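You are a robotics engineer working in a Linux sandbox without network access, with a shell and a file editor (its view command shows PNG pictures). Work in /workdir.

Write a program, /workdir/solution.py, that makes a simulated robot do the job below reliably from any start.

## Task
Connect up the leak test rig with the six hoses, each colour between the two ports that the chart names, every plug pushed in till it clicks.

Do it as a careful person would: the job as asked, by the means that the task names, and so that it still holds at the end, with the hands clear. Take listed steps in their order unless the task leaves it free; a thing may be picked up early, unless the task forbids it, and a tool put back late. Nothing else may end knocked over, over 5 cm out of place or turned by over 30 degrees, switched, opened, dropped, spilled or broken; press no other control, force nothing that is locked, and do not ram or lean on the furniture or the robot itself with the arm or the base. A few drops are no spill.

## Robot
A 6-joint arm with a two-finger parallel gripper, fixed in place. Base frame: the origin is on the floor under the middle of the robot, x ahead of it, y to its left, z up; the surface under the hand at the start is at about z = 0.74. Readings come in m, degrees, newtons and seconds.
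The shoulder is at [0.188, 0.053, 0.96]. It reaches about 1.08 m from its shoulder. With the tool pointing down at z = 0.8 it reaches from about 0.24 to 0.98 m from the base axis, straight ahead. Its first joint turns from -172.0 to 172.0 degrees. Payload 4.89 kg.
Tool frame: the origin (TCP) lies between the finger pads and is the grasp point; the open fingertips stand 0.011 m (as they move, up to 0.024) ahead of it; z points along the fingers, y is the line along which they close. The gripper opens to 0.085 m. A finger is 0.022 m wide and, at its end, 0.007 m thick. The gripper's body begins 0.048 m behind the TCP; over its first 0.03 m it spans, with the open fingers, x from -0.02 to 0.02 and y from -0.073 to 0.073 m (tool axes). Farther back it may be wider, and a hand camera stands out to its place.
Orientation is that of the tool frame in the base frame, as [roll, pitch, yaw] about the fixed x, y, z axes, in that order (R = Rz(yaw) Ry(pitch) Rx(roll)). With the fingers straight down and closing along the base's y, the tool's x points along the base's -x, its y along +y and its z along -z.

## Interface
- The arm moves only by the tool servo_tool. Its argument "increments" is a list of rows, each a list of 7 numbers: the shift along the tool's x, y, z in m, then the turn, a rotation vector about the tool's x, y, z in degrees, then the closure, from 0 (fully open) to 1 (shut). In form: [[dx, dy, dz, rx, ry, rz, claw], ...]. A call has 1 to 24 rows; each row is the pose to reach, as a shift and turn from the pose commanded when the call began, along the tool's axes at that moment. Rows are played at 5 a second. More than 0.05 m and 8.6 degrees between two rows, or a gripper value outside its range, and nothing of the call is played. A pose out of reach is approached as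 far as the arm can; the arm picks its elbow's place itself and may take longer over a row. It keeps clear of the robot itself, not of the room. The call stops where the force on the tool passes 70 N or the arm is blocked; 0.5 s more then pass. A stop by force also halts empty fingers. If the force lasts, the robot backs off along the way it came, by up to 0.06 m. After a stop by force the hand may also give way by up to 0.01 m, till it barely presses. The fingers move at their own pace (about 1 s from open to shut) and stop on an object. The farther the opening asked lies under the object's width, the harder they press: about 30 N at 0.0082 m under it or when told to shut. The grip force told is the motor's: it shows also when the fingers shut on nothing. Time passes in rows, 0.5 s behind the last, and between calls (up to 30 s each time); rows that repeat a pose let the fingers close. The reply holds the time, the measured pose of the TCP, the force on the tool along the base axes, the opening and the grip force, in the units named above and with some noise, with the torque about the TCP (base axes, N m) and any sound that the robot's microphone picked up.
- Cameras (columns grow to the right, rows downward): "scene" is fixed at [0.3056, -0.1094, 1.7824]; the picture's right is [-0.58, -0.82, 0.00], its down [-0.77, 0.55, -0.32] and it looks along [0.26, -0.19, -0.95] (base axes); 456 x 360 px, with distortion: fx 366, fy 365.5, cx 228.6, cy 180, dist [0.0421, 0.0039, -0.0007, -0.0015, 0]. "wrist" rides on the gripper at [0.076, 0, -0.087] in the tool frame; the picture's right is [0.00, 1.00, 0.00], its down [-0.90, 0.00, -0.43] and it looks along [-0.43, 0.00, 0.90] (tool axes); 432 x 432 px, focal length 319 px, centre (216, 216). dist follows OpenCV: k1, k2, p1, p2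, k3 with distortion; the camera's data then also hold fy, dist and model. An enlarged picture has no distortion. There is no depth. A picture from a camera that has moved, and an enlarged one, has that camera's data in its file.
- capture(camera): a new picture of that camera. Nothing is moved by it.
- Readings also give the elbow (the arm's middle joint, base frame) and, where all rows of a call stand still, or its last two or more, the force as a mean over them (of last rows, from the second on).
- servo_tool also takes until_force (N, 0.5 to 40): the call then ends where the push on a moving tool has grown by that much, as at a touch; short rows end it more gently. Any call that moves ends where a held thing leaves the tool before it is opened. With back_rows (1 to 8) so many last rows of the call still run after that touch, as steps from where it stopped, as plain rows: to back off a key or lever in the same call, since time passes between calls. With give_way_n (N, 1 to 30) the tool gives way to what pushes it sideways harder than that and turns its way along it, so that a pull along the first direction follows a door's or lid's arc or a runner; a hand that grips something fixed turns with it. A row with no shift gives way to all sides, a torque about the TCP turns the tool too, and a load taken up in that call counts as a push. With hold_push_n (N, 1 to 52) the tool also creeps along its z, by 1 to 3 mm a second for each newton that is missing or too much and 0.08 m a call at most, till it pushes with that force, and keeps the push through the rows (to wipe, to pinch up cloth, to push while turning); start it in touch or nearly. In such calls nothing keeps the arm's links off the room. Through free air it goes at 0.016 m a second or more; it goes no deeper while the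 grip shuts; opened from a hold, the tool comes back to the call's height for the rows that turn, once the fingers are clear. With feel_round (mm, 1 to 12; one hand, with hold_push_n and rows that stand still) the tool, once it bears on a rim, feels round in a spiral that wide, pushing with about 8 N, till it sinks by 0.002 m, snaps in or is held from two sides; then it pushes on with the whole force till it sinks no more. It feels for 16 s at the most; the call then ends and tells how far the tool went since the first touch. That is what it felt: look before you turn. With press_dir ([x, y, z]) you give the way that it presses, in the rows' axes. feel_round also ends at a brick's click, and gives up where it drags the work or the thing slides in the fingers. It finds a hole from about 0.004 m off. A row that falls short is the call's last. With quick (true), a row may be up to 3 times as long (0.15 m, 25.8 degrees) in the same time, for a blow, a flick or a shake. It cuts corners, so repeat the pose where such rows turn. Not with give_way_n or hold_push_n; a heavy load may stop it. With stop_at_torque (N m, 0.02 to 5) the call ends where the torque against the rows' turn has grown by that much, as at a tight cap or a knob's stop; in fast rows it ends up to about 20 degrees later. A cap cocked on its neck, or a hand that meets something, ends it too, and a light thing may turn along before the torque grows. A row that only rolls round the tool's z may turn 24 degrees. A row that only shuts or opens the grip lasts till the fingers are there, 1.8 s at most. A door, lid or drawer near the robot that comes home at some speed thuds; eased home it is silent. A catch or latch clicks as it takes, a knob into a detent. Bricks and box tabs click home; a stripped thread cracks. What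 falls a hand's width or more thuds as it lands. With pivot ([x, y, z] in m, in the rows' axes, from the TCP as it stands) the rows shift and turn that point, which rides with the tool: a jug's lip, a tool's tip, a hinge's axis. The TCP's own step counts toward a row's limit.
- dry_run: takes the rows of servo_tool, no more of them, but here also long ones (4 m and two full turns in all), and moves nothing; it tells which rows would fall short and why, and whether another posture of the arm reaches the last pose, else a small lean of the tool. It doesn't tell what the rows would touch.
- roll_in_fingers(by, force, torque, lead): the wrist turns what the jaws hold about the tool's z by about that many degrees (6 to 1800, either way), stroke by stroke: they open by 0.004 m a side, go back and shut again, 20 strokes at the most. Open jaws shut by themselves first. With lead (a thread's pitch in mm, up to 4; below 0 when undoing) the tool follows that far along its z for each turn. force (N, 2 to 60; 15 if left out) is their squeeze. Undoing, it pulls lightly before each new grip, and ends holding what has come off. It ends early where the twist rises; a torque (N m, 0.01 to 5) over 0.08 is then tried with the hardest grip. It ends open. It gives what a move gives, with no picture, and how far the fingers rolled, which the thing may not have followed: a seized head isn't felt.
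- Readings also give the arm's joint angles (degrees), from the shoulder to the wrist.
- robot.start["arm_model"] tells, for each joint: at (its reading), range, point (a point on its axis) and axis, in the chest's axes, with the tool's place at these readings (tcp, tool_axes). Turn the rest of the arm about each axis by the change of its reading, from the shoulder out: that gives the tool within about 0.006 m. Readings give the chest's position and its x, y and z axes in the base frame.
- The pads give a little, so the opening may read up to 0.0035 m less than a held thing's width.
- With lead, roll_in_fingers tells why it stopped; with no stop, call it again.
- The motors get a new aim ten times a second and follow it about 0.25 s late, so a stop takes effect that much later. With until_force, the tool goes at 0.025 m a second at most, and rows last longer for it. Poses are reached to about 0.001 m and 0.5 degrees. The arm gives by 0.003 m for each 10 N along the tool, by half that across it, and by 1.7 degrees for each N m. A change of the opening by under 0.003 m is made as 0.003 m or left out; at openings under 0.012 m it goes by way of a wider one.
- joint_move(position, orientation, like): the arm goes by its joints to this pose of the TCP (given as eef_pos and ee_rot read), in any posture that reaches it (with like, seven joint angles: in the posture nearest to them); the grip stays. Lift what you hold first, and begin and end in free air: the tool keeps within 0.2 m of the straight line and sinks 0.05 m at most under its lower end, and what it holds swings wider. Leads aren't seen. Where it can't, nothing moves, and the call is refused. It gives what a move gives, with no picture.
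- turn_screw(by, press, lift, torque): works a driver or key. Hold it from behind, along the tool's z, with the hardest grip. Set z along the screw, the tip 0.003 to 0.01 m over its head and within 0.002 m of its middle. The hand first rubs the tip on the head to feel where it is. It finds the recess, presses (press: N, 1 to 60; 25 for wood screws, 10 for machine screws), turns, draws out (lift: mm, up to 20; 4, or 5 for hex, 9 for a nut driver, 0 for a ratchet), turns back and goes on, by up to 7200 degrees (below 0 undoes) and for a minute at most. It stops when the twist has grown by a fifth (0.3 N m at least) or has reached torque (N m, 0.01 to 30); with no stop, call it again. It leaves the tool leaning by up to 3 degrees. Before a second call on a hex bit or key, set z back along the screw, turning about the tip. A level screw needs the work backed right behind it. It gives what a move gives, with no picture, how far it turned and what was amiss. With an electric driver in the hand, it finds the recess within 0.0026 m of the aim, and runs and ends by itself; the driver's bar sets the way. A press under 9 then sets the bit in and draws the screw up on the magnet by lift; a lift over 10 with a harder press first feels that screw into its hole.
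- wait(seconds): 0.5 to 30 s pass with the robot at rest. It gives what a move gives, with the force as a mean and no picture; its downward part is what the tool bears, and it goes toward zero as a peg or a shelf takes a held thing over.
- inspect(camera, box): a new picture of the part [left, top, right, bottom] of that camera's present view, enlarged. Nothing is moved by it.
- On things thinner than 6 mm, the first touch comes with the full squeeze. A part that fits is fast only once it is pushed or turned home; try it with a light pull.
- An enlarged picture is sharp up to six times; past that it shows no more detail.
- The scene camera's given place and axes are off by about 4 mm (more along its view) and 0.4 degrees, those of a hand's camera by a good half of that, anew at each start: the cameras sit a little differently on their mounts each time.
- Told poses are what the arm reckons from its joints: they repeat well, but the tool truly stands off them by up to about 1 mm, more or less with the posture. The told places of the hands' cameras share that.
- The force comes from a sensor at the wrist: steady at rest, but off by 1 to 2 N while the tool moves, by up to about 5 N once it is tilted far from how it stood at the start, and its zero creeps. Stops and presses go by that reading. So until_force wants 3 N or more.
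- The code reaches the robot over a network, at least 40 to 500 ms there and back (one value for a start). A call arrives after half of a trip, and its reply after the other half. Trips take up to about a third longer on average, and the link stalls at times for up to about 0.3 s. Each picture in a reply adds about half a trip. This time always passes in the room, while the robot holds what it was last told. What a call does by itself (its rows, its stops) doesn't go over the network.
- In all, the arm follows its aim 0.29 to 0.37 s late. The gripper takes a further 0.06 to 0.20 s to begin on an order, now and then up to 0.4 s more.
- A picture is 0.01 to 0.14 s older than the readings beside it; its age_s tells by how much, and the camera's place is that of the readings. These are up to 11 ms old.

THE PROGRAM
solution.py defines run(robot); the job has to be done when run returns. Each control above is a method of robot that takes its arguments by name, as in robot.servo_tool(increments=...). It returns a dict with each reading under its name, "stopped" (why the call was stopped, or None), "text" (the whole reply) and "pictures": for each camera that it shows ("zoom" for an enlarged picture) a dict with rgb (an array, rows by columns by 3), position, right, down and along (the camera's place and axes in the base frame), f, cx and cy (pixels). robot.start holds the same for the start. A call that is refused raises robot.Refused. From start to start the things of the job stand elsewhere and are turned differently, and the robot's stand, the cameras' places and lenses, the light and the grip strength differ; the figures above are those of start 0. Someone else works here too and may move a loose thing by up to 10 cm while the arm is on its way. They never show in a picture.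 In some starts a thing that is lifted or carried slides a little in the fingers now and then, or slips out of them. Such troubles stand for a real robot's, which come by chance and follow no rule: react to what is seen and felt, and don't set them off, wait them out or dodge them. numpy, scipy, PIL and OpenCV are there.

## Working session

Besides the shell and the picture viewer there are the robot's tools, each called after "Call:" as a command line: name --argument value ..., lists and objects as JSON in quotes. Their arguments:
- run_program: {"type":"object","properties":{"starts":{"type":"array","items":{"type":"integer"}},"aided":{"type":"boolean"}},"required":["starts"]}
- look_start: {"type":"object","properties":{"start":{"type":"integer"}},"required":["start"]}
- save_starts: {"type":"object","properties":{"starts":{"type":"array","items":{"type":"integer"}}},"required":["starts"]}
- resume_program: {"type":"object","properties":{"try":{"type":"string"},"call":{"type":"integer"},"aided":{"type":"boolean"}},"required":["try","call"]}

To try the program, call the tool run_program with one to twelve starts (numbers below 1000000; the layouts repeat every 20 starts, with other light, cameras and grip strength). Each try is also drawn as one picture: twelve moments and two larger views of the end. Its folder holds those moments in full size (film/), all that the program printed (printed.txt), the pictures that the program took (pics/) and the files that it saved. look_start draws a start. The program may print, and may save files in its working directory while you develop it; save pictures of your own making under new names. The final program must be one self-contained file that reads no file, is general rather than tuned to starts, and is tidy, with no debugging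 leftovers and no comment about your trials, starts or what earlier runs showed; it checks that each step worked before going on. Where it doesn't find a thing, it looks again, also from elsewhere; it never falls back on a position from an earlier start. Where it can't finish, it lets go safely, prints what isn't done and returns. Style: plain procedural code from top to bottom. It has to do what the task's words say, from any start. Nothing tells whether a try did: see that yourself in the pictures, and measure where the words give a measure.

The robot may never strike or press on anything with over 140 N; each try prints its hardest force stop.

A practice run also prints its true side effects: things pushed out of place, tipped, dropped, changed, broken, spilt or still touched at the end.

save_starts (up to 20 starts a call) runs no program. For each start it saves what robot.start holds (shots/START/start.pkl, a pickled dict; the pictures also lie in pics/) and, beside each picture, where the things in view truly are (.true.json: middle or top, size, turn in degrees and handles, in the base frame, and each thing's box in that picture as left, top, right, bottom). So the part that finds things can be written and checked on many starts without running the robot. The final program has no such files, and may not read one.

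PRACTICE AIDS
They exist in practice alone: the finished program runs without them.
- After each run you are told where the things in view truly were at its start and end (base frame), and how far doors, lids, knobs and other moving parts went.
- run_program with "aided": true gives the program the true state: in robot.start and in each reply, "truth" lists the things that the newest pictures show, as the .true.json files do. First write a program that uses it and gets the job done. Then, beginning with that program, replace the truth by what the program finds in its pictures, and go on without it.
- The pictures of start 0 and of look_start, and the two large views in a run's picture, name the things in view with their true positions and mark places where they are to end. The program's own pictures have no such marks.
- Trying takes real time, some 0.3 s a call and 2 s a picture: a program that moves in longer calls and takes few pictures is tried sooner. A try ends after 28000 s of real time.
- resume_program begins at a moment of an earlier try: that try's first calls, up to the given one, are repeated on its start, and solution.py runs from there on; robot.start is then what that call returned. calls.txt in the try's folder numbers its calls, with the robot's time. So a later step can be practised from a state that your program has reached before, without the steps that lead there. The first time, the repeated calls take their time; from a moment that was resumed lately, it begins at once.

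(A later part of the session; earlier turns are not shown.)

```bash
cd /workdir/dev; python3 sm.py 015_start0,015_start8 | cut -c1-210; python3 sm.py 015_start15 -f | cut -c1-210
```

```text
== 015_start0
adjust 50 0.631 [-3.196 0.393 -2.335 2.089 -0.579 0.266] [0.721 0.019 0.781] -0.059 0.537
#2 red 0 [0. 0.18]: 0.90/0.90 s0.031 d0.062 z0.7460 yaw17 pitch0.0 roll2 c0.00 c0.00 | h0.85(2.1,0.5,-1.3,p1) t2.8 | h0.83(-0.0,-0.2,2.2,p-0) S p13.1 pull-6.7
#7 red 3 None: 0.88/0.86 s0.135 d0.106 z0.7462 yaw-52 pitch-0.5 roll66 c0.00 c0.00 | h0.85(2.0,0.5,-0.8,p1) t1.9 | h0.82(0.0,0.2,1.5,p0) S p13.0 pull-5.0
#12 yellow 4 [0.19 0.1 ]: 0.90/0.89 s0.365 d0.046 z0.7470 yaw24 pitch0.0 roll18 c0.00 c0.00 | h0.81(1.1,0.8,-1.1,p0) t1.7 | h0.80(-0.0,-0.2,1.0,p0) S p12.7 pull-3.7
#17 yellow 1 None: 0.94/0.92 s0.067 d0.076 z0.7465 yaw39 pitch-0.5 roll-6 c0.00 c0.00 | h0.80(1.0,1.0,-0.8,p0) t2.0 | h0.77(0.0,-0.2,1.0,p0) S p13.0 pull0.1
#22 black 11 [0.54 0.18]: 0.94/0.92 s0.484 d0.035 z0.7457 yaw30 pitch3.0 roll4 c0.00 c0.00 | h0.92(1.5,0.5,0.0,p-3) t2.9 | h0.88(0.0,0.0,1.5,p0) S p12.9 pull-3.9
#27 black 9 None: 0.92/0.92 s0.407 d0.097 z0.7460 yaw49 pitch0.0 roll-4 c0.00 c0.00 | h0.86(0.8,0.3,-0.6,p0) t1.2 | h0.76(0.0,0.0,-2.5,p-1) S p13.2 pull-3.4
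#32 orange 8 [0.38 0.1 ]: 0.92/0.89 s0.563 d0.137 z0.7465 yaw28 pitch0.5 roll16 c0.00 c0.00 | h0.77(0.4,0.5,-0.9,p-0) t1.4 | h0.79(-0.0,-0.2,1.0,p-1) S p12.8 pull-5.1
#37 orange 10 None: 0.89/0.86 s0.512 d0.086 z0.7473 yaw-44 pitch-1.0 roll8 c0.00 c0.00 | h0.82(2.2,0.5,-1.4,p0) t2.2 | h0.81(-0.0,-0.2,1.5,p0) S p13.0 pull-3.5
#42 green 7 [0.35 0.1 ]: 0.90/0.90 s0.251 d0.137 z0.7465 yaw-24 pitch-1.0 roll2 c0.00 c0.00 | h0.82(2.3,0.5,-1.4,p2) t3.0 | h0.80(-0.0,-0.2,2.8,p-2) S p12.9 pull-2.8
#47 green 5 None: 0.93/0.91 s0.234 d0.062 z0.7468 yaw32 pitch0.5 roll-6 c0.00 c0.00 | h0.81(1.0,0.3,-0.6,p0) t1.8 | h0.78(0.0,0.0,1.0,p0) S p13.0 pull-3.9
#52 blue 2 [0.1 0.18]: 0.93/0.92 s-0.084 d0.100 z0.7460 yaw30 pitch-0.5 roll2 c0.00 c0.00 | h0.85(1.0,0.3,-0.9,p1) t2.1 | h0.84(-0.0,0.5,1.8,p-1) S p13.0 pull-3.9
#57 blue 6 None: 0.82/0.73 s0.232 d0.101 z0.7470 yaw-52 pitch-0.5 roll-48 c0.00 c0.00 | h0.76(2.7,0.8,-0.9,p3) t2.6 | h0.78(0.0,-0.2,2.0,p-2) S p13.1 pull-4.0
seats 0.85/1.5 0.94/1.0 0.93/1.0 0.89/1.0 0.92/1.0 0.89/2.0 0.80/0.5 0.85/1.0 0.90/1.0 0.88/1.0 0.93/0.5 0.93/1.0
== 015_start8
adjust 49 0.553 [ 1.224 -2.245 -4.26 4.639 6.713 -3.28 ] [0.772 0.27 0.781] -0.011 0.539
#2 black 9 [0.54 0.2 ]: 0.90/0.87 s0.432 d0.060 z0.7465 yaw16 pitch0.0 roll4 c0.00 c0.00 | h0.85(0.6,0.5,0.3,p0) t0.3 | h0.86(0.0,0.2,0.5,p-0) S p12.3 pull-6.4
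#7 black 11 None: 0.90/0.88 s0.596 d0.136 z0.7482 yaw-63 pitch-3.5 roll4 c0.11 c0.00 | h0.87(2.1,1.0,0.3,p1) t0.5 | h0.89(-0.0,-0.2,0.2,p-1) S p13.0 pull-5.0
#12 red 3 [0.15 0.1 ]: 0.88/0.87 s0.129 d0.077 z0.7480 yaw24 pitch-0.5 roll2 c0.00 c0.00 | h0.87(0.9,1.0,-0.4,p1) t0.7 | h0.85(-0.0,-0.2,0.5,p0) S p13.1 pull-6.4
#17 red 0 None: 0.79/0.79 s0.083 d0.186 z0.7510 yaw69 pitch-11.5 roll2 c0.81 FAILED
#19 red 0 None: 0.77/0.77 s0.083 d0.185 z0.7510 yaw70 pitch-10.0 roll2 c0.81 FAILED
#21 red None None: RELAY  !POP | h0.88(0.3,0.5,-0.6,p1) t1.4 | h0.84(0.0,0.5,0.2,p0) S p12.4 pull-6.3
#24 red 0 None: 0.67/0.60 s0.055 d0.168 z0.7483 yaw65 pitch-7.0 roll56 c0.59 FAILED
#26 red 0 None: 0.68/0.64 s0.055 d0.168 z0.7488 yaw66 pitch-0.5 roll0 c0.51 FAILED
#28 red None None: RELAY  !POP | h0.89(-0.4,0.5,-0.7,p3) t1.5 | h0.86(0.0,0.2,1.5,p-0) S p12.4 pull-3.7
#31 red None None: DRAG [0.141 0.196] (np.float64(0.13878441773542474), (np.float64(0.21644973748802843), np.float64(0.07748084997790958)))
#32 red 0 None: 0.89/0.89 s0.062 d0.101 z0.7497 yaw50 pitch-2.0 roll46 c0.43 c0.35 !down1.926 | h0.79(2.8,0.5,-0.0,p5) t2.2 | h0.78(-0.0,-0.2,1.5,p-1) S p13.0 pull-6.7
#37 green 7 [0.35 0.1 ]: 0.84/0.82 s0.183 d0.154 z0.7483 yaw-110 pitch-1.0 roll0 c0.04 c0.00 !stop:3: the held thing left the too FAILED
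#40 yellow 1 [0.16 0.2 ]: 0.88/0.88 s0.299 d0.053 z0.7477 yaw2 pitch-0.5 roll-34 c0.00 c0.00 | h0.85(1.1,1.0,-0.6,p0) t0.3 | h0.86(0.0,0.0,-0.2,p-0) S p13.0 pull-2.5
#45 yellow 4 None: 0.83/0.76 s0.217 d0.172 z0.7485 yaw-78 pitch-1.5 roll78 c0.23 c0.14 !down7.774 FAILED
#48 yellow 4 None: 0.83/0.76 s0.217 d0.172 z0.7495 yaw-79 pitch-2.0 roll76 c0.23 c0.14 !down6.974 FAILED
#51 yellow None None: RELAY  !POP | h0.85(0.0,0.7,-0.6,p1) t1.1 | h0.85(0.0,0.2,1.0,p0) S p12.9 pull-5.8
#54 yellow None None: RELAY  !POP | h0.86(1.5,1.0,-0.9,p3) t2.6 | h0.83(0.0,0.0,1.8,p-0) S p12.8 pull-2.6
#57 yellow 4 None: 0.81/0.77 s0.159 d0.173 z0.7505 yaw-72 pitch-1.5 roll74 c0.50 FAILED
#59 yellow 4 None: 0.81/0.75 s0.159 d0.173 z0.7508 yaw-71 pitch-3.0 roll-44 c0.50 FAILED
#61 yellow 4 None: 0.80/0.74 s0.159 d0.173 z0.7505 yaw-72 pitch-1.0 roll78 c0.50 FAILED
#63 yellow None None: DRAG [0.129 0.182] (np.float64(0.16654545890715503), (np.float64(0.05196813895373398), np.float64(0.0647776242857492)))
#64 yellow 4 None: 0.91/0.89 s0.119 d0.059 z0.7497 yaw-17 pitch-2.0 roll14 c0.03 c0.00 | h0.83(1.2,1.2,-1.0,p4) t0.0 | h0.83(-0.0,-0.2,0.2,p-1) S p13.0 pull-8.7
#69 blue 2 [0.2 0.2]: 0.88/0.85 s0.011 d0.176 z0.7480 yaw74 pitch-1.0 roll0 c0.24 c0.07 | h0.89(1.3,0.7,-0.7,p1) t0.8 | h0.88(0.0,0.0,0.2,p0) S p12.8 pull-2.2
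#74 blue 6 None: 0.86/0.85 s0.250 d0.159 z0.7483 yaw-70 pitch-1.5 roll18 c0.21 c0.00 | h0.73(3.2,1.2,-0.2,p2) t0.9 | h0.72(0.0,0.2,0.8,p-0) S p13.1 pull-3.9
#79 orange 8 [0.38 0.1 ]: 0.90/0.90 s0.441 d0.164 z0.7478 yaw0 pitch0.0 roll0 c0.33 c0.32 | h0.75(3.0,0.7,-0.8,p0) noring t2.5 | h0.70(-0.0,-0.2,1.5,p0) noring S p13.0 pull-7.4
#84 orange 10 None: 0.91/0.91 s0.506 d0.077 z0.7478 yaw-39 pitch0.0 roll12 c0.00 c0.00 !stop:3: the held thing left the too FAILED
seats
== 015_start15
adjust 50 0.479 [ 1.199 -1.441 -4.944 0.648 -1.92 -0.211] [0.719 0.021 0.781] 0.055 0.538
#22 yellow 4 [0.19 0.1 ]: 0.86/0.83 s0.380 d0.033 z0.7490 yaw23 pitch-4.5 roll22 c0.04 c0.04 !thud !stop:6: the held thing left the too FAILED
#30 yellow 1 None: 0.77/0.70 s0.047 d0.175 z0.7482 yaw60 pitch1.0 roll0 c0.30 c0.27 !down3.521 FAILED
#33 yellow 1 None: 0.80/0.77 s0.039 d0.172 z0.7478 yaw69 pitch0.0 roll0 c0.44 c0.30 !down3.749 FAILED
#36 yellow None None: RELAY  !POP | h0.81(-0.4,1.2,-0.2,p1) t0.5 | h0.80(0.0,0.0,0.0,p0) S p12.5 pull-3.6
#64 blue 6 [0.31 0.1 ]: 0.82/0.81 s-0.078 d0.134 z0.7490 yaw0 pitch8.0 roll62 FAILED
#71 blue None None: RELAY  !POP | h0.77(-0.1,1.2,-0.8,p2) t1.2 | h0.77(0.0,0.0,1.0,p-0) S p12.0 pull-4.3
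#74 blue 2 None: 0.68/0.67 s0.336 d0.043 z0.7910 yaw-55 pitch6.0 roll104 cNone FAILED
#76 blue None None: RELAY  !POP | h0.77(-1.3,1.2,-0.7,p2) t0.5 | h0.78(-0.0,-0.2,0.2,p-0) S p12.9 pull-2.8
#79 blue None None: DRAG [0.246 0.163] (np.float64(0.1668879024099898), (np.float64(0.2415890844140727), np.float64(0.2225945348058047))) !down3.9
#80 blue 2 None: 0.86/0.85 s0.281 d0.031 z0.7488 yaw-7 pitch0.5 roll-6 cNone FAILED
#82 blue None None: RELAY  !POP | h0.71(-3.7,1.4,-1.5,p2) t-1.7 | h0.76(0.0,0.0,-1.0,p1) S p13.0 pull-5.0
seats 0.81/1.5 0.93/1.0 0.88/1.0 0.88/1.5 0.93/2.0 0.89/1.5 0.75/1.5 0.85/2.0 0.89/1.0 0.84/1.5 0.94/1.5 0.92/1.5
```

```bash
cd /workdir; ls; ls dev dev/src; wc -l dev/src/*; cat dev/src/a_core.py dev/src/b_rig.py
```

```text
dev
pics
runs
shots
solution.py
start0
dev:
base.py
build.py
col.py
ed.py
g.py
g2.py
lib.py
load.py
m1.py
mont.py
p_core.py
p_ring0.py
p_see.py
show.py
sm.py
src
survey_run.py
survey_run2.py
t1.py
t2.py
t3.py
t4.py
t5.py
t6.py
t7.py
v.py
v2.py
vis.py
x1.py
x2.py

dev/src:
a_core.py
b_rig.py
c_chart.py
d_see.py
e_plan.py
f_work.py
z_dbg.py
  135 dev/src/a_core.py
  101 dev/src/b_rig.py
   11 dev/src/c_chart.py
  201 dev/src/d_see.py
  174 dev/src/e_plan.py
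  365 dev/src/f_work.py
   19 dev/src/z_dbg.py
 1006 total
"""Connects the leak test rig's hoses to the ports that its chart names."""
from itertools import permutations

import cv2
import numpy as np
from scipy.optimize import least_squares, linear_sum_assignment
from scipy.spatial.transform import Rotation

UP = np.array([0.0, 0.0, 1.0])
TABLE_Z = 0.74
PORT_COUNT = 12
PORT_HEIGHT = 0.04
RING_RADIUS = 0.008
FULL_OPENING = 0.085
FINGERTIP = 0.0243
PAD_HALF = 0.011


# ---------------------------------------------------------------- geometry, moves and pictures

def unit(v):
    return np.asarray(v, float) / np.linalg.norm(v)


def heading(yaw):
    return np.array([np.cos(np.radians(yaw)), np.sin(np.radians(yaw)), 0.0])


def yaw_of(v):
    return float(np.degrees(np.arctan2(v[1], v[0])))


def wrap(angle):
    return (angle + 180.0) % 360.0 - 180.0


def tool_axes(yaw, lean=0.0):
    """Fingers down and leaning toward the heading yaw, with the camera behind them."""
    return Rotation.from_euler("ZY", [yaw, -lean], degrees=True).as_matrix() @ np.diag([-1.0, 1.0, -1.0])


def pose(S):
    reply = S["reply"]
    return np.array(reply["eef_pos"]), Rotation.from_euler("xyz", reply["ee_rot"], degrees=True).as_matrix()


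def row_to(S, start, target):
    (p, R), (q, Q) = start, target
    turn = Rotation.from_matrix(R.T @ Q).as_rotvec(degrees=True)
    return [float(x) for x in (*(R.T @ (q - p)), *turn, 1 - S["opening"] / FULL_OPENING)]


def move(S, *targets, step=0.04, rest=1, **options):
    """Go through the targets, each a (position, axes) pair, in straight lines. False if the arm was stopped."""
    path = [pose(S)]
    for q, Q in targets:
        p, R = path[-1]
        turn = Rotation.from_matrix(R.T @ Q).as_rotvec()
        n = max(1, int(np.ceil(max(np.linalg.norm(q - p) / step, np.degrees(np.linalg.norm(turn)) / 8))))
        path += [(p + (q - p) * k / n, R @ Rotation.from_rotvec(turn * k / n).as_matrix()) for k in range(1, n + 1)]
    path += [path[-1]] * rest
    for first in range(1, len(path), 20):
        rows = [row_to(S, path[first - 1], target) for target in path[first:first + 20]]
        S["reply"] = S["robot"].servo_tool(increments=rows, **options)
        S["heard"] += str(S["reply"].get("heard", ""))
        note(S, "   mv", len(rows), options, S["reply"]["eef_pos"], S["reply"]["wrist_force"], S["reply"]["opening"], (S["reply"]["stopped"] or "")[:50], S["reply"].get("heard", ""))  #dbg
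        if S["reply"]["stopped"] or np.linalg.norm(pose(S)[0] - path[first + len(rows) - 1][0]) > 0.03:
            return False
    return True


def shift(S, offset, **options):
    p, R = pose(S)
    return move(S, (p + offset, R), **options)


def set_fingers(S, opening):
    S["opening"] = opening
    shift(S, np.zeros(3))


def reaches(S, target):
    return not S["robot"].dry_run(increments=[row_to(S, pose(S), target)]).get("would fall short")


def told_camera(pic):
    u, _, vt = np.linalg.svd(np.column_stack([pic["right"], pic["down"], pic["along"]]))
    return np.array(pic["position"], float), u @ vt


def calibrated(pic, mount):
    position, axes = told_camera(pic)
    return dict(pic, at=position + axes @ mount[:3], axes=axes @ Rotation.from_rotvec(mount[3:]).as_matrix())


def project(pic, points):
    local = (np.asarray(points) - pic["at"]) @ pic["axes"]
    return local[..., :2] / np.maximum(local[..., 2:], 1e-3) * pic["f"] + [pic["cx"] - 0.5, pic["cy"] - 0.5]


def on_plane(pic, pixels, point, normal=UP):
    xy = (np.asarray(pixels, float) - [pic["cx"] - 0.5, pic["cy"] - 0.5]) / pic["f"]
    rays = np.concatenate([xy, np.ones_like(xy[..., :1])], -1) @ pic["axes"].T
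    return pic["at"] + rays * (((point - pic["at"]) @ normal) / (rays @ normal))[..., None]


def look(S, target=None, width=None):
    """A wrist picture, or the part of it that shows so wide a field around the target, enlarged."""
    if target is None:
        return calibrated(S["robot"].capture(camera="wrist")["pictures"]["wrist"], S["mount"])
    p, R = pose(S)
    camera = dict(S["camera"], at=p + R @ S["camera"]["at"], axes=R @ S["camera"]["axes"])
    size = camera["rgb"].shape[0]
    half = min(size // 2, int(camera["f"] * width / 2 / np.linalg.norm(target - camera["at"])))
    u, v = (int(x) for x in project(camera, target).clip(half, size - half))
    reply = S["robot"].inspect(camera="wrist", box=[u - half, v - half, u + half, v + half])
    return calibrated(reply["pictures"]["zoom"], S["mount"])


def aim(S, target, yaw, slant, distance, lean, roll=0.0):
    """The tool pose that puts the camera at this distance from the target, slant degrees off the vertical."""
    sight = heading(yaw) * np.sin(np.radians(slant)) - UP * np.cos(np.radians(slant))
    R = Rotation.from_rotvec(sight * roll, degrees=True).as_matrix() @ tool_axes(yaw, lean)
    return target - sight * distance - R @ S["camera"]["at"], R


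def rig_point(S, along, out, z):
    """The point that far right of the first port and that far in front of the panel."""
    along, out = np.asarray(along, float)[..., None], np.asarray(out, float)[..., None]
    return S["ports"][0] * [1, 1, 0] + along * heading(S["yaw"] - 90) - out * heading(S["yaw"]) + UP * z


def rig_place(S, points):
    offset = np.asarray(points) - S["ports"][0]
    return offset @ heading(S["yaw"] - 90), -offset @ heading(S["yaw"])


# ---------------------------------------------------------------- the rig and its ports

def find_rings(pic):
    """Pixel centres and widths of the brass rings with a hole in them."""
    hsv = cv2.cvtColor(pic["rgb"].astype(np.float32) / 255, cv2.COLOR_RGB2HSV)
    found = []
    for level in (0.42, 0.5, 0.35, 0.58):
        mask = (hsv[..., 0] > 22) & (hsv[..., 0] < 56) & (hsv[..., 1] > level) & (hsv[..., 2] > 0.08)
        outlines, tree = cv2.findContours(mask.astype(np.uint8), cv2.RETR_CCOMP, cv2.CHAIN_APPROX_NONE)
        for k, outline in enumerate(outlines):
            if tree[0, k, 3] >= 0 or tree[0, k, 2] < 0 or len(outline) < 24:
                continue
            centre, (minor, major), _ = cv2.fitEllipse(outline)
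            hole = max((o for o, t in zip(outlines, tree[0]) if t[3] == k), key=cv2.contourArea)
            area = np.pi / 4 * minor * major
            if (minor > 0.4 * major and 0.9 < cv2.contourArea(outline) / area < 1.1
                    and 0.12 < cv2.contourArea(hole) / area < 0.6
                    and np.linalg.norm(hole[:, 0].mean(0) - centre) < 0.12 * major
                    and all(np.linalg.norm(np.subtract(centre, c)) > 0.5 * major for c, _ in found)):
                found.append((np.array(centre), major + 1))
    return found


def ring_places(pic):
    """(place, pixel) of each ring that has the size of a port at a port's height."""
    places = []
    for centre, width in find_rings(pic):
        point = on_plane(pic, centre, UP * (TABLE_Z + PORT_HEIGHT))
        depth = (point - pic["at"]) @ pic["axes"][:, 2]
        if depth > 0 and 0.75 < width * depth / pic["f"] / (2 * RING_RADIUS) < 1.3:
            places.append((point, centre))
    return places


def fit_row(points):
    """The largest set of points on one line, from left to right, and the heading that faces it."""
    points, best = np.array(points), []
    for i, a in enumerate(points):
        for b in points[:i]:
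            if np.linalg.norm(a - b) > 0.03:
                near = points[np.abs((points - a) @ np.cross(UP, unit(a - b))) < 0.007]
                best = near if len(near) > len(best) else best
    if len(best) < 3:
        return [], None
    normal = np.cross(UP, np.linalg.svd(best - best.mean(0))[2][0])
    yaw = yaw_of(normal * np.sign(normal @ best[0]))
    return best[np.argsort(best @ heading(yaw - 90))], yaw


def find_row(S):
    """Sweep the table for the row of ports, then follow it to both ends."""
    first = 0.6 * yaw_of(pose(S)[0])
    for turn in (0, -30, 30, -60, 60, -90, 90, -15, 15, -45, 45):
        azimuth = float(np.clip(first + turn, -100, 100))
        move(S, (heading(azimuth) * 0.5 + UP * (TABLE_Z + 0.26), tool_axes(azimuth, 25)))
        row, yaw = fit_row([q for q, _ in ring_places(look(S, heading(azimuth) * 0.8 + UP * TABLE_Z, 0.36))])
        for k in range(8 if len(row) else 0):
            end = row[0] + heading(yaw + 90) * 0.05 if k % 2 == 0 else row[-1] + heading(yaw - 90) * 0.05
            move(S, aim(S, end if k < 6 else row.mean(0), yaw, 50, 0.3, 30))
            new = [q for q, _ in ring_places(look(S)) if np.linalg.norm(row - q, axis=1).min() > 0.02]
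            row, yaw = fit_row([*row, *new])
            if len(row) == PORT_COUNT:
                return row, yaw
    return None, None


def adjust(S, row, yaw, pictures):
    """Fit the camera's mount and the row of ports together to all sightings of the rings."""
    middle = row.mean(0)
    spacing = (row - middle) @ heading(yaw - 90)
    sightings = [(pic, np.linalg.norm(row - q, axis=1).argmin(), pixel) for pic in pictures
                 for q, pixel in ring_places(pic) if np.linalg.norm(row - q, axis=1).min() < 0.016]

    def ports(x):
        return middle + heading(yaw) * x[6] + UP * x[7] + np.outer(spacing + x[9:], heading(yaw - 90 + 100 * x[8]))

    def misses(x):
        errors = [(project(calibrated(pic, x[:6]), ports(x)[k]) - pixel) * 1000 / pic["f"] for pic, k, pixel in sightings]
        return np.r_[np.ravel(errors), x[:3] / 0.003, x[3:6] / 0.005, x[9:] / 0.02]

    fit = least_squares(misses, np.zeros(9 + len(row)), loss="soft_l1", x_scale=0.001)
    S.update(mount=fit.x[:6], ports=ports(fit.x), yaw=yaw + 100 * fit.x[8])
    S["length"] = rig_place(S, S["ports"][-1])[0]
    note(S, "adjust", len(sightings), np.sqrt(np.mean(fit.fun ** 2)), fit.x[:6] * 1000, S["ports"][0], S["yaw"], S["length"])  #dbg
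    return len(sightings) > 2 * PORT_COUNT and np.median(np.abs(fit.fun)) < 1.5


def measure_rig(S):
    row, yaw = find_row(S)
    if row is None:
        return False
    pictures = []
    for share in (0.22, 0.78):
        target = row[0] + (row[-1] - row[0]) * share
        for turn, slant, lean, roll in ((-30, 55, 35, 0), (0, 52, 15, -25), (0, 58, 40, 25), (30, 55, 25, 0)):
            move(S, aim(S, target, yaw + turn, slant, 0.27, lean, roll))
            pictures += [look(S, target + heading(yaw + 90) * side, 0.18) for side in (0.07, -0.07)]
    keep(S, "cal", pictures=pictures, row=row, yaw=yaw)  #dbg
    return adjust(S, row, yaw, pictures)
```

```bash
cd /workdir/dev; cat src/c_chart.py src/d_see.py src/z_dbg.py build.py
```

```text
# ---------------------------------------------------------------- the chart

def read_chart(S):
    middle = rig_point(S, S["length"] / 2, -0.19, TABLE_Z + 0.24)
    move(S, aim(S, middle, S["yaw"], 72, 0.52, 57))
    pixels = look(S, middle, 0.52)["rgb"].reshape(-1, 3).astype(np.float32)
    low, high = np.percentile(pixels.sum(1), (80, 97))
    S["white"] = np.median(pixels[(pixels.sum(1) >= low) & (pixels.sum(1) <= high)], 0)
    return {"red": (0, 3), "yellow": (1, 4), "blue": (2, 6), "green": (5, 7), "orange": (8, 10), "black": (9, 11)}


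# ---------------------------------------------------------------- seeing plugs

COLOURS = ["red", "orange", "yellow", "green", "blue", "black"]
HUES = {"red": (-25, 12), "orange": (12, 33), "yellow": (44, 66), "green": (95, 175), "blue": (205, 240),
        "brass": (33, 44)}
KINDS = COLOURS + ["brass", "steel", "table", "unseen"]
BLUE, BLACK, BRASS, STEEL, TABLE, UNSEEN = range(4, 10)

# The plug from its hose to its tip, about the middle of its body: (from, to, radius there, radius here).
HOSE = (-0.031, -0.0205, 0.003, 0.003)
FERRULE = (-0.0205, -0.0105, 0.0040, 0.0056)
BODY = (-0.0105, 0.0105, 0.008, 0.008)
NUT = (0.0105, 0.0165, 0.0078, 0.0078)
NIPPLE = (0.0165, 0.0305, 0.003, 0.003)
PARTS = [HOSE, FERRULE, BODY, NUT, NIPPLE]
SHOULDER, TIP = NIPPLE[:2]
LYING_Z = TABLE_Z + 0.007


def hue_kinds(rgb):
    """For white-balanced pixels: the kind that their hue tells, or TABLE where they are pale."""
    hue, strength, _ = np.moveaxis(cv2.cvtColor(rgb.astype(np.float32), cv2.COLOR_RGB2HSV), -1, 0)
    hue = np.where(hue > 300, hue - 360, hue)
    kinds = np.full(hue.shape, TABLE, np.uint8)
    for name, (low, high) in HUES.items():
        kinds[(hue >= low) & (hue < high) & (strength > (0.43 if 20 < high < 70 else 0.3))] = KINDS.index(name)
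    return kinds


def disc(radius):
    return cv2.getStructuringElement(cv2.MORPH_ELLIPSE, (2 * int(round(radius)) + 1,) * 2)


def pixel_kinds(S, pic):
    """What each pixel shows: one of the hose colours, brass, steel or the bare table."""
    rgb = cv2.GaussianBlur(pic["rgb"].astype(np.float32), (0, 0), 0.6) / S["white"].astype(np.float32) + 0.002
    kinds = hue_kinds(rgb)
    logs = np.log(rgb)
    shade, tint = logs.mean(2), logs[..., 2] - logs[..., 0]
    scale = pic["f"] / np.linalg.norm(on_plane(pic, np.divide(shade.shape, 2), UP * TABLE_Z) - pic["at"])
    pale = kinds == TABLE
    grey = pale & (tint > -0.12)
    grey &= ~cv2.morphologyEx((grey & (shade > np.median(shade) - 0.3)).astype(np.uint8), cv2.MORPH_OPEN,
                              np.ones((int(0.02 * scale) | 1,) * 2, np.uint8)).astype(bool)
    plain = pale & ~grey
    for _ in range(2):
        small = cv2.resize(np.dstack([shade * plain, plain]).astype(np.float32), None, fx=1 / 8, fy=1 / 8,
                           interpolation=cv2.INTER_AREA)
        small = cv2.GaussianBlur(small, (0, 0), 0.02 * scale / 8) + 1e-4 * small.mean((0, 1)) + 1e-9
        lighter = shade - cv2.resize(small[..., 0] / small[..., 1], shade.shape[::-1])
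        plain = pale & ~grey & (lighter > -0.3)
    kinds[grey] = STEEL
    dull = pale | (kinds == BLUE) & (tint < 0.45)
    kinds[dull & (lighter < -0.4) & (tint > -0.12 + 0.5 * (lighter + 0.5).clip(-0.6, 0))] = BLACK
    return kinds


def part_weights(colour):
    """For each part of a plug of this colour, how much each kind of pixel speaks for it."""
    own = KINDS.index(colour)
    weights = np.full((len(PARTS), len(KINDS)), -0.3, np.float32)
    hose, ferrule, body, nut, nipple = weights
    weights[:, TABLE], weights[:, own], weights[:, UNSEEN] = -1.0, -1.0, 0.0
    hose[own] = body[own] = ferrule[STEEL] = nut[BRASS] = nipple[STEEL] = 1.0
    hose[BRASS] = body[BRASS] = -0.7
    hose[STEEL] = body[STEEL] = -0.2 if own == BLACK else -1.0
    nipple[[BLACK, BLUE]] = 0.3
    ferrule[BLACK] = max(ferrule[BLACK], -0.3) + 0.6
    nut[[KINDS.index("orange"), KINDS.index("yellow")]] = 0.4
    nut[TABLE] = -0.6
    return weights


def plug_axis(plug):
    return heading(plug["yaw"]) * np.cos(np.radians(plug["pitch"])) + UP * np.sin(np.radians(plug["pitch"]))


def seated_plug(S, port, colour):
    return {"colour": colour, "at": S["ports"][port] - heading(S["yaw"]) * SHOULDER, "yaw": S["yaw"],
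            "pitch": 0.0, "roll": 0.0}


def plug_outlines(pic, plug):
    """(part, outline in sixteenths of a pixel) for the plug's parts, the farthest first."""
    axis, side = plug_axis(plug), heading(plug["yaw"] + 90)
    top, eye = np.cross(axis, side), (pic["at"] - plug["at"]) @ axis
    outlines = []
    for k in sorted(range(len(PARTS)), key=lambda k: -abs(eye - (PARTS[k][0] + PARTS[k][1]) / 2)):
        start, end, wide, narrow = PARTS[k]
        angles = np.radians(np.arange(0, 360, 60 if PARTS[k] in (BODY, NUT) else 20) + plug["roll"])
        rim = np.outer(np.cos(angles), side) + np.outer(np.sin(angles), top)
        pixels = project(pic, plug["at"] + np.vstack([axis * start + rim * wide, axis * end + rim * narrow]))
        outlines.append((k, cv2.convexHull((pixels.clip(-3000, 3000) * 16).astype(np.int32))))
    return outlines


def plug_picture(pic, plug):
    """Each pixel of the plug numbered by its part, from 1."""
    drawn = np.zeros(pic["rgb"].shape[:2], np.uint8)
    for k, outline in plug_outlines(pic, plug):
        cv2.fillConvexPoly(drawn, outline, k + 1, shift=4)
    return drawn


def plug_support(pic, evidence, plug):
    """The summed evidence under the drawn plug."""
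    drawn = plug_picture(pic, plug)
    x, y, w, h = cv2.boundingRect(drawn)
    v, u = np.nonzero(drawn[y:y + h, x:x + w])
    return float(evidence[v + y, u + x, drawn[v + y, u + x] - 1].sum())


def plug_area(pic, plug):
    return 0.8 * cv2.contourArea(cv2.convexHull(np.vstack([o for _, o in plug_outlines(pic, plug)]))) / 256 + 1


def weigh(pic, colour):
    return cv2.GaussianBlur(part_weights(colour).T[pic["kinds"]], (0, 0), 1.0)


def fit_plug(views, plug, shifts, angles, penalty=lambda plug: 0.0, steps=(4, 2, 1, 0.5, 0.25)):
    """Nudge a plug by the shifts (1 mm each) and in the named angles until it covers its pixels best."""
    nudges = [("at", 0.001 * way) for way in shifts] + [(name, 8.0 if name == "roll" else 2.0) for name in angles]
    areas = [plug_area(pic, plug) for pic, _ in views]

    def merit(trial):
        return np.mean([plug_support(*view, trial) / area for view, area in zip(views, areas)]) - penalty(trial)

    best = merit(plug)
    for step in steps:
        for _ in range(12):
            before = best
            for name, change in nudges:
                for sign in (step, -step):
                    trial = dict(plug, **{name: plug[name] + sign * change})
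                    score = merit(trial)
                    if score > best:
                        best, plug = score, trial
                        break
            if best < before + 1e-4:
                break
    scores = [plug_support(*view, plug) / plug_area(view[0], plug) for view in views]
    return dict(plug, score=np.mean(scores), least=min(scores))


def sort_pixels(S, pic):
    """The picture with its pixel kinds, in which the rig, the seated plugs and the fingers are blanked out."""
    kinds = pixel_kinds(S, pic)
    pixels = np.dstack(np.meshgrid(np.arange(kinds.shape[1]), np.arange(kinds.shape[0])))
    along, out = rig_place(S, on_plane(pic, pixels, UP * LYING_Z))
    crossing = rig_place(S, on_plane(pic, pixels, S["ports"][0], heading(S["yaw"])))[0]
    beside = [np.abs(x - S["length"] / 2) - S["length"] / 2 for x in (along, crossing)]
    kinds[(out < 0.008) & (beside[0] < 0.04) | (out < 0) & (beside[1] < 0.04) | (out < -0.16)] = UNSEEN
    for port, colour in S["seated"].items():
        kinds[cv2.dilate(plug_picture(pic, seated_plug(S, port, colour)), disc(2)) > 0] = UNSEEN
    p, R = pose(S)
    for side in (1, -1):
        inner = S["reply"]["opening"] / 2 - 0.003
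        corners = [(x, side * y, z) for x in (-0.014, 0.014)
                   for y, z in ((inner, 0.026), (inner + 0.013, 0.026), (inner, -0.05), (inner + 0.06, -0.04))]
        cv2.fillConvexPoly(kinds, cv2.convexHull(project(pic, p + np.array(corners) @ R.T).astype(np.int32)), UNSEEN)
    return dict(pic, kinds=kinds)


def kinds_at(pic, points):
    pixels = project(pic, points).astype(np.float32)
    flat = pixels.reshape(len(pixels), -1, 2)
    return cv2.remap(pic["kinds"], flat, None, cv2.INTER_NEAREST, borderValue=UNSEEN).reshape(pixels.shape[:-1])


def spot_plugs(S, pic, colour):
    """Plugs of one colour on or near the table, by matching a flat pattern and then the solid shape."""
    v, u = np.nonzero(cv2.erode((pic["kinds"] == KINDS.index(colour)).astype(np.uint8), disc(1)))
    if len(u) < 30:
        return []
    along, out = (np.arange(max(x.min(), -0.5) - 0.045, min(x.max(), 1.1) + 0.045, 0.0015)
                  for x in rig_place(S, on_plane(pic, np.column_stack([u, v]), UP * LYING_Z)))
    if not len(along) or not len(out):
        return []
    layers = part_weights(colour)[:, kinds_at(pic, rig_point(S, *np.meshgrid(along, out), LYING_Z + 0.003))]
    x, y = np.meshgrid(*[np.arange(-22, 23) * 0.0015] * 2)
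    turns, scores = np.arange(-180, 180, 15), []
    for turn in np.radians(turns):
        ahead, aside = -x * np.sin(turn) - y * np.cos(turn), x * np.cos(turn) - y * np.sin(turn)
        patterns = [((ahead >= a) & (ahead < b) & (np.abs(aside) < (r + q) / 2)).astype(np.float32)
                    for a, b, r, q in PARTS]
        scores.append(sum(cv2.filter2D(layer, -1, pattern, borderType=cv2.BORDER_CONSTANT)
                          for layer, pattern in zip(layers, patterns)) / np.sum(patterns))
    best, which = np.max(scores, 0), np.argmax(scores, 0)
    views, found = [(pic, weigh(pic, colour))], []
    for _ in range(4):
        row, col = np.unravel_index(best.argmax(), best.shape)
        if best[row, col] < 0.12:
            break
        cv2.circle(best, (int(col), int(row)), 8, -1.0, -1)
        plug = {"colour": colour, "at": rig_point(S, along[col], out[row], LYING_Z), "eye": pic["at"],
                "yaw": S["yaw"] + turns[which[row, col]], "pitch": 0.0, "roll": 0.0}
        found.append(fit_plug(views, plug, [heading(plug["yaw"]), heading(plug["yaw"] + 90)], ["yaw"], steps=(2, 1)))
    return found


import pickle, time
np.set_printoptions(precision=4, suppress=True, linewidth=250)
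COUNT = [0]
def note(S, *a):
    def f(x):
        if isinstance(x, dict) and "colour" in x and "ports" in S:
            return "%s %.2f/%.2f s%.3f d%.3f z%.4f yaw%.0f pitch%.1f roll%.0f" % (x["colour"], x["score"], x["least"], *rig_place(S, x["at"]), x["at"][2], wrap(x["yaw"] - S["yaw"]), x["pitch"], x["roll"])
        if isinstance(x, float): return "%.3f" % x
        if isinstance(x, np.ndarray): return str(x.round(3))
        return str(x)
    with open("log.txt", "a") as o: o.write("%6.1f " % S["reply"]["time_s"] + " ".join(f(x) for x in a) + "\n")
def keep(S, tag, **k):
    COUNT[0] += 1
    k["pictures"] = [dict(p, rgb=cv2.imencode(".jpg", p["rgb"], [1, 97])[1], kinds=cv2.imencode(".png", p["kinds"])[1] if "kinds" in p else None) for p in k.get("pictures", [])]
    with open("keep.pkl", "ab") as o:
        pickle.dump(dict(k, tag=tag, n=COUNT[0], S={a: b for a, b in S.items() if a not in ("robot", "reply", "camera")}, reply={a: b for a, b in S["reply"].items() if a != "pictures"}), o)
    note(S, "   keep", COUNT[0], tag)
import glob,sys
final='final' in sys.argv
t=''
for f in sorted(glob.glob('/workdir/dev/src/*.py')):
    if final and 'z_dbg' in f: continue
    t+=''.join(l for l in open(f) if not(final and l.rstrip().endswith('#dbg')))
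for a in sys.argv[1:]:
    if a.endswith('.py'): t+='\n\n'+open(a).read()
open('/workdir/solution.py','w').write(t); compile(t,'s','exec'); print(len(t.splitlines()),'lines')
```

```bash
cd /workdir/dev; cat src/e_plan.py
```

```text
# ---------------------------------------------------------------- choosing what to do next

GRIP_OPENING = 0.023
CLEAR_Z = TABLE_Z + 0.2
HANG_HEIGHT = 0.32

# Outer points of the hand in the tool frame, with the fingers at GRIP_OPENING.
HAND = np.array([(x, side * y, z) for side in (1, -1) for x, y, z in (
    (0.011, 0.019, 0.024), (-0.011, 0.019, 0.024), (0.011, 0.025, 0.018), (-0.011, 0.025, 0.018),
    (0.014, 0.05, -0.02), (-0.014, 0.05, -0.02), (0.02, 0.07, -0.06), (-0.02, 0.07, -0.06),
    (-0.054, 0.018, -0.082), (-0.054, 0.018, -0.125), (0.1, 0.04, -0.082), (0.1, 0.04, -0.125),
    (0.083, 0.0, -0.08), (-0.035, 0.035, -0.2), (0.035, 0.035, -0.2))])

# Ways to lower a hanging hose, measured from its first port toward the side that the hose curves to:
# where the held plug comes down (aside, out), where the free plug ends (aside, out, turn), and a cost.
LANDINGS = [((-0.1, 0.2), (0.085, 0.04, 12), 0.3), ((0.0, 0.1), (0.112, 0.06, 28), 0.1),
            ((0.0, 0.18), (0.135, 0.095, 46), 0.0), ((0.1, 0.2), (0.157, 0.164, 75), 0.05)]


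def open_ports(S, colour):
    return [port for port in S["chart"][colour] if port not in S["seated"]]


def port_along(S, port):
    return rig_place(S, S["ports"][port])[0]


def overview(S, ends, count, out):
    places = np.linspace(-ends, S["length"] + ends, count)
    S["opening"] = FULL_OPENING
    pictures = []
    for along in places[::-1] if rig_place(S, pose(S)[0])[0] > S["length"] / 2 else places:
        move(S, aim(S, rig_point(S, along, out, TABLE_Z), S["yaw"], 15, 0.41, 0))
        pictures.append(sort_pixels(S, look(S)))
    return pictures


def loose_plugs(S, pictures, colour):
    wanted, found = len(open_ports(S, colour)), []
    spotted = [plug for pic in pictures if wanted for plug in spot_plugs(S, pic, colour) if plug["score"] > 0.15]
    for plug in sorted(spotted, key=lambda plug: -plug["score"]):
        if all(np.linalg.norm(plug["at"] - other["at"]) > 0.014 for other in found):
            found.append(plug)
    return found[:wanted]


def survey(S):
    """Look down on the table, and farther afield if a plug is missing. Gives the pictures and the plugs by colour."""
    pictures = overview(S, 0.05, 4, 0.12)
    plugs = {colour: loose_plugs(S, pictures, colour) for colour in S["chart"] if open_ports(S, colour)}
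    missing = [colour for colour in plugs if not any(plug["score"] > 0.3 for plug in plugs[colour])]
    if missing:
        pictures += overview(S, 0.12, 4, 0.3)
        plugs.update({colour: loose_plugs(S, pictures, colour) for colour in missing})
    keep(S, "survey", pictures=pictures, plugs=sum(plugs.values(), []))  #dbg
    note(S, "survey", *["%s %.2f(%.3f,%.3f,%d)" % (q["colour"], q["score"], *rig_place(S, q["at"]), wrap(q["yaw"] - S["yaw"])) for q in sum(plugs.values(), [])])  #dbg
    return pictures, plugs


def hits_rig(S, target):
    points = target[0] + HAND @ target[1].T
    along, out = rig_place(S, points)
    top = TABLE_Z + np.select([out < -0.13, out < -0.009, out < 0.003, out < 0.008], [0.45, 0.146, 0.09, 0.009], -1)
    if np.any((points[:, 2] < top) & (np.abs(along - S["length"] / 2) < S["length"] / 2 + 0.04)):
        return True
    low = (points[:, 2] < S["ports"][0, 2] + 0.012) & (out < 0.04)
    return any(np.any(low & (np.abs(along - port_along(S, port)) < 0.012)) for port in S["seated"])


def grip_pose(plug, lean, back):
    """The tool pose that takes the plug that far behind its middle, with the fingertips just under its axis."""
    point = plug["at"] - plug_axis(plug) * back
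    slant = np.radians(lean + plug["pitch"])
    under = point[2] - max(TABLE_Z + 0.001, point[2] - 0.0065)
    R = tool_axes(plug["yaw"], lean + plug["pitch"])
    return point - R[:, 2] * (FINGERTIP + (PAD_HALF * abs(np.sin(slant)) - under) / np.cos(slant)), R


def crowding(pictures, target, inner=0.0105):
    """How much of the fingers' way down is not seen to be free, from 0 to 1."""
    x, y, z = np.meshgrid(np.linspace(-PAD_HALF, PAD_HALF, 9), np.arange(inner, 0.026, 0.0012),
                          FINGERTIP - np.array([0.001, 0.004, 0.008, 0.014, 0.022, 0.032]), indexing="ij")
    swept = (y < 0.0195) | (z < FINGERTIP - 0.007)
    worst = 0.0
    for side in (1, -1):
        points = target[0] + np.stack([x, side * y, z], -1) @ target[1].T
        kinds = np.array([kinds_at(pic, points) for pic in pictures])
        blocked = swept & ~np.any(kinds == TABLE, 0) & ~np.all(kinds == UNSEEN, 0)
        worst = max(worst, blocked.any(2).mean())
    return worst


def plug_grips(S, pictures, plug):
    """(cost, tool pose) for each way to take the plug so that it can be pushed in, the best first."""
    grips = []
    for lean in (15, 12, 20, 26):
        for back in (0.003, 0.0, 0.007):
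            target = grip_pose(plug, lean, back)
            if not hits_rig(S, target) and -20 < lean + plug["pitch"] < 32:
                grips.append((crowding(pictures, target) + 0.003 * abs(lean - 15) + 10 * abs(back - 0.003), target))
    return sorted(grips, key=lambda grip: grip[0])


def clutter(S, pictures, colour, along, out):
    """The share of the room around that place which things other than this hose take up."""
    x, y, z = np.meshgrid(np.linspace(-0.036, 0.036, 25), np.linspace(-0.036, 0.036, 25), (0.004, 0.016, 0.028))
    points = rig_point(S, along + x, out + y, 0.0) + UP * (TABLE_Z + z[..., None])
    kinds = np.array([kinds_at(pic, points) for pic in pictures])
    taken = ~np.any((kinds == TABLE) | (kinds == KINDS.index(colour)), 0) & ~np.all(kinds == UNSEEN, 0)
    return np.average(taken.any(2), weights=np.exp(-(x ** 2 + y ** 2)[..., 0] / 0.0012))


def misses_at(S, colour, point):
    return sum(c == colour and np.linalg.norm((q - point)[:2]) < 0.02 for c, q in S["misses"])


def plan_landing(S, pictures, colour, side):
    """(cost, first port, where to come down) for a hose that curves to the right (1) or left (-1) of its held plug."""
    port = min(S["chart"][colour]) if side > 0 else max(S["chart"][colour])
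    along, options = port_along(S, port), []
    for (aside, out), (end_aside, end_out, _), cost in LANDINGS:
        end = along + side * end_aside, end_out
        cost += 4 * clutter(S, pictures, colour, *end)
        cost += 1.5 * clutter(S, pictures, colour, along + side * (aside + 0.095), out + 0.015)
        cost += 0.7 * S["landings"].count((colour, along + side * aside, out))
        options.append((cost, port, (along + side * aside, out)))
    return min(options)


def curve_side(plug, mates):
    """1 if the hose curves to the right of this plug, -1 if to the left."""
    behind = [other["at"] - 0.12 * plug_axis(other) for other in (plug, *mates)]
    return 1 if not mates or (behind[1] - behind[0]) @ heading(plug["yaw"] - 90) > 0 else -1


def burial_costs(S, plugs):
    """For each hose: if it goes first, how badly loose plugs must come to lie under connected hoses."""
    def covers(colour, plug):
        (along, out), ports = rig_place(S, plug["at"]), S["chart"][colour]
        return port_along(S, min(ports)) - 0.025 < along < port_along(S, max(ports)) + 0.025 and out < 0.2

    covering = {colour: [{c for c in S["chart"] if c != colour and covers(c, plug)} for plug in found]
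                for colour, found in plugs.items()}
    costs = {}
    for order in permutations(plugs):
        cost = 0.0
        for k, colour in enumerate(order):
            buried = [bool(above - set(order[k:])) for above in covering[colour]]
            cost += 0.3 * sum(buried) + 1.2 * all(buried)
        costs[order[0]] = min(cost, costs.get(order[0], np.inf))
    return costs


def choose(S, pictures, plugs):
    """The next job: a plug to take, its port and where to lower its hose; or a hose to be freed."""
    started = [colour for colour in plugs if len(open_ports(S, colour)) == 1]
    burial = {started[0]: 0.0} if started else burial_costs(S, plugs)
    jobs = []
    for colour, cost in burial.items():
        rescues = S["rescues"].count(colour)
        jobs.append((cost + 2.0 + 0.5 * rescues, {"colour": colour, "plug": None}))
        for plug in plugs[colour]:
            grips = plug_grips(S, pictures, plug)
            risk = 3 * (grips[0][0] if grips else 1.0) + 1.1 * misses_at(S, colour, plug["at"]) - plug["score"]
            if started:
                landing_cost, port, landing = 0.0, open_ports(S, colour)[0], None
            else:
                side = curve_side(plug, [other for other in plugs[colour] if other is not plug])
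                landing_cost, port, landing = plan_landing(S, pictures, colour, side)
            jobs.append((cost + risk + 0.5 * landing_cost, {"colour": colour, "plug": plug, "port": port, "landing": landing}))
    note(S, "jobs", *["%s%s %.2f" % (j["colour"], j.get("port", "-"), c) for c, j in sorted(jobs, key=lambda job: job[0])[:6]])  #dbg
    return min(jobs, key=lambda job: job[0])[1]
```

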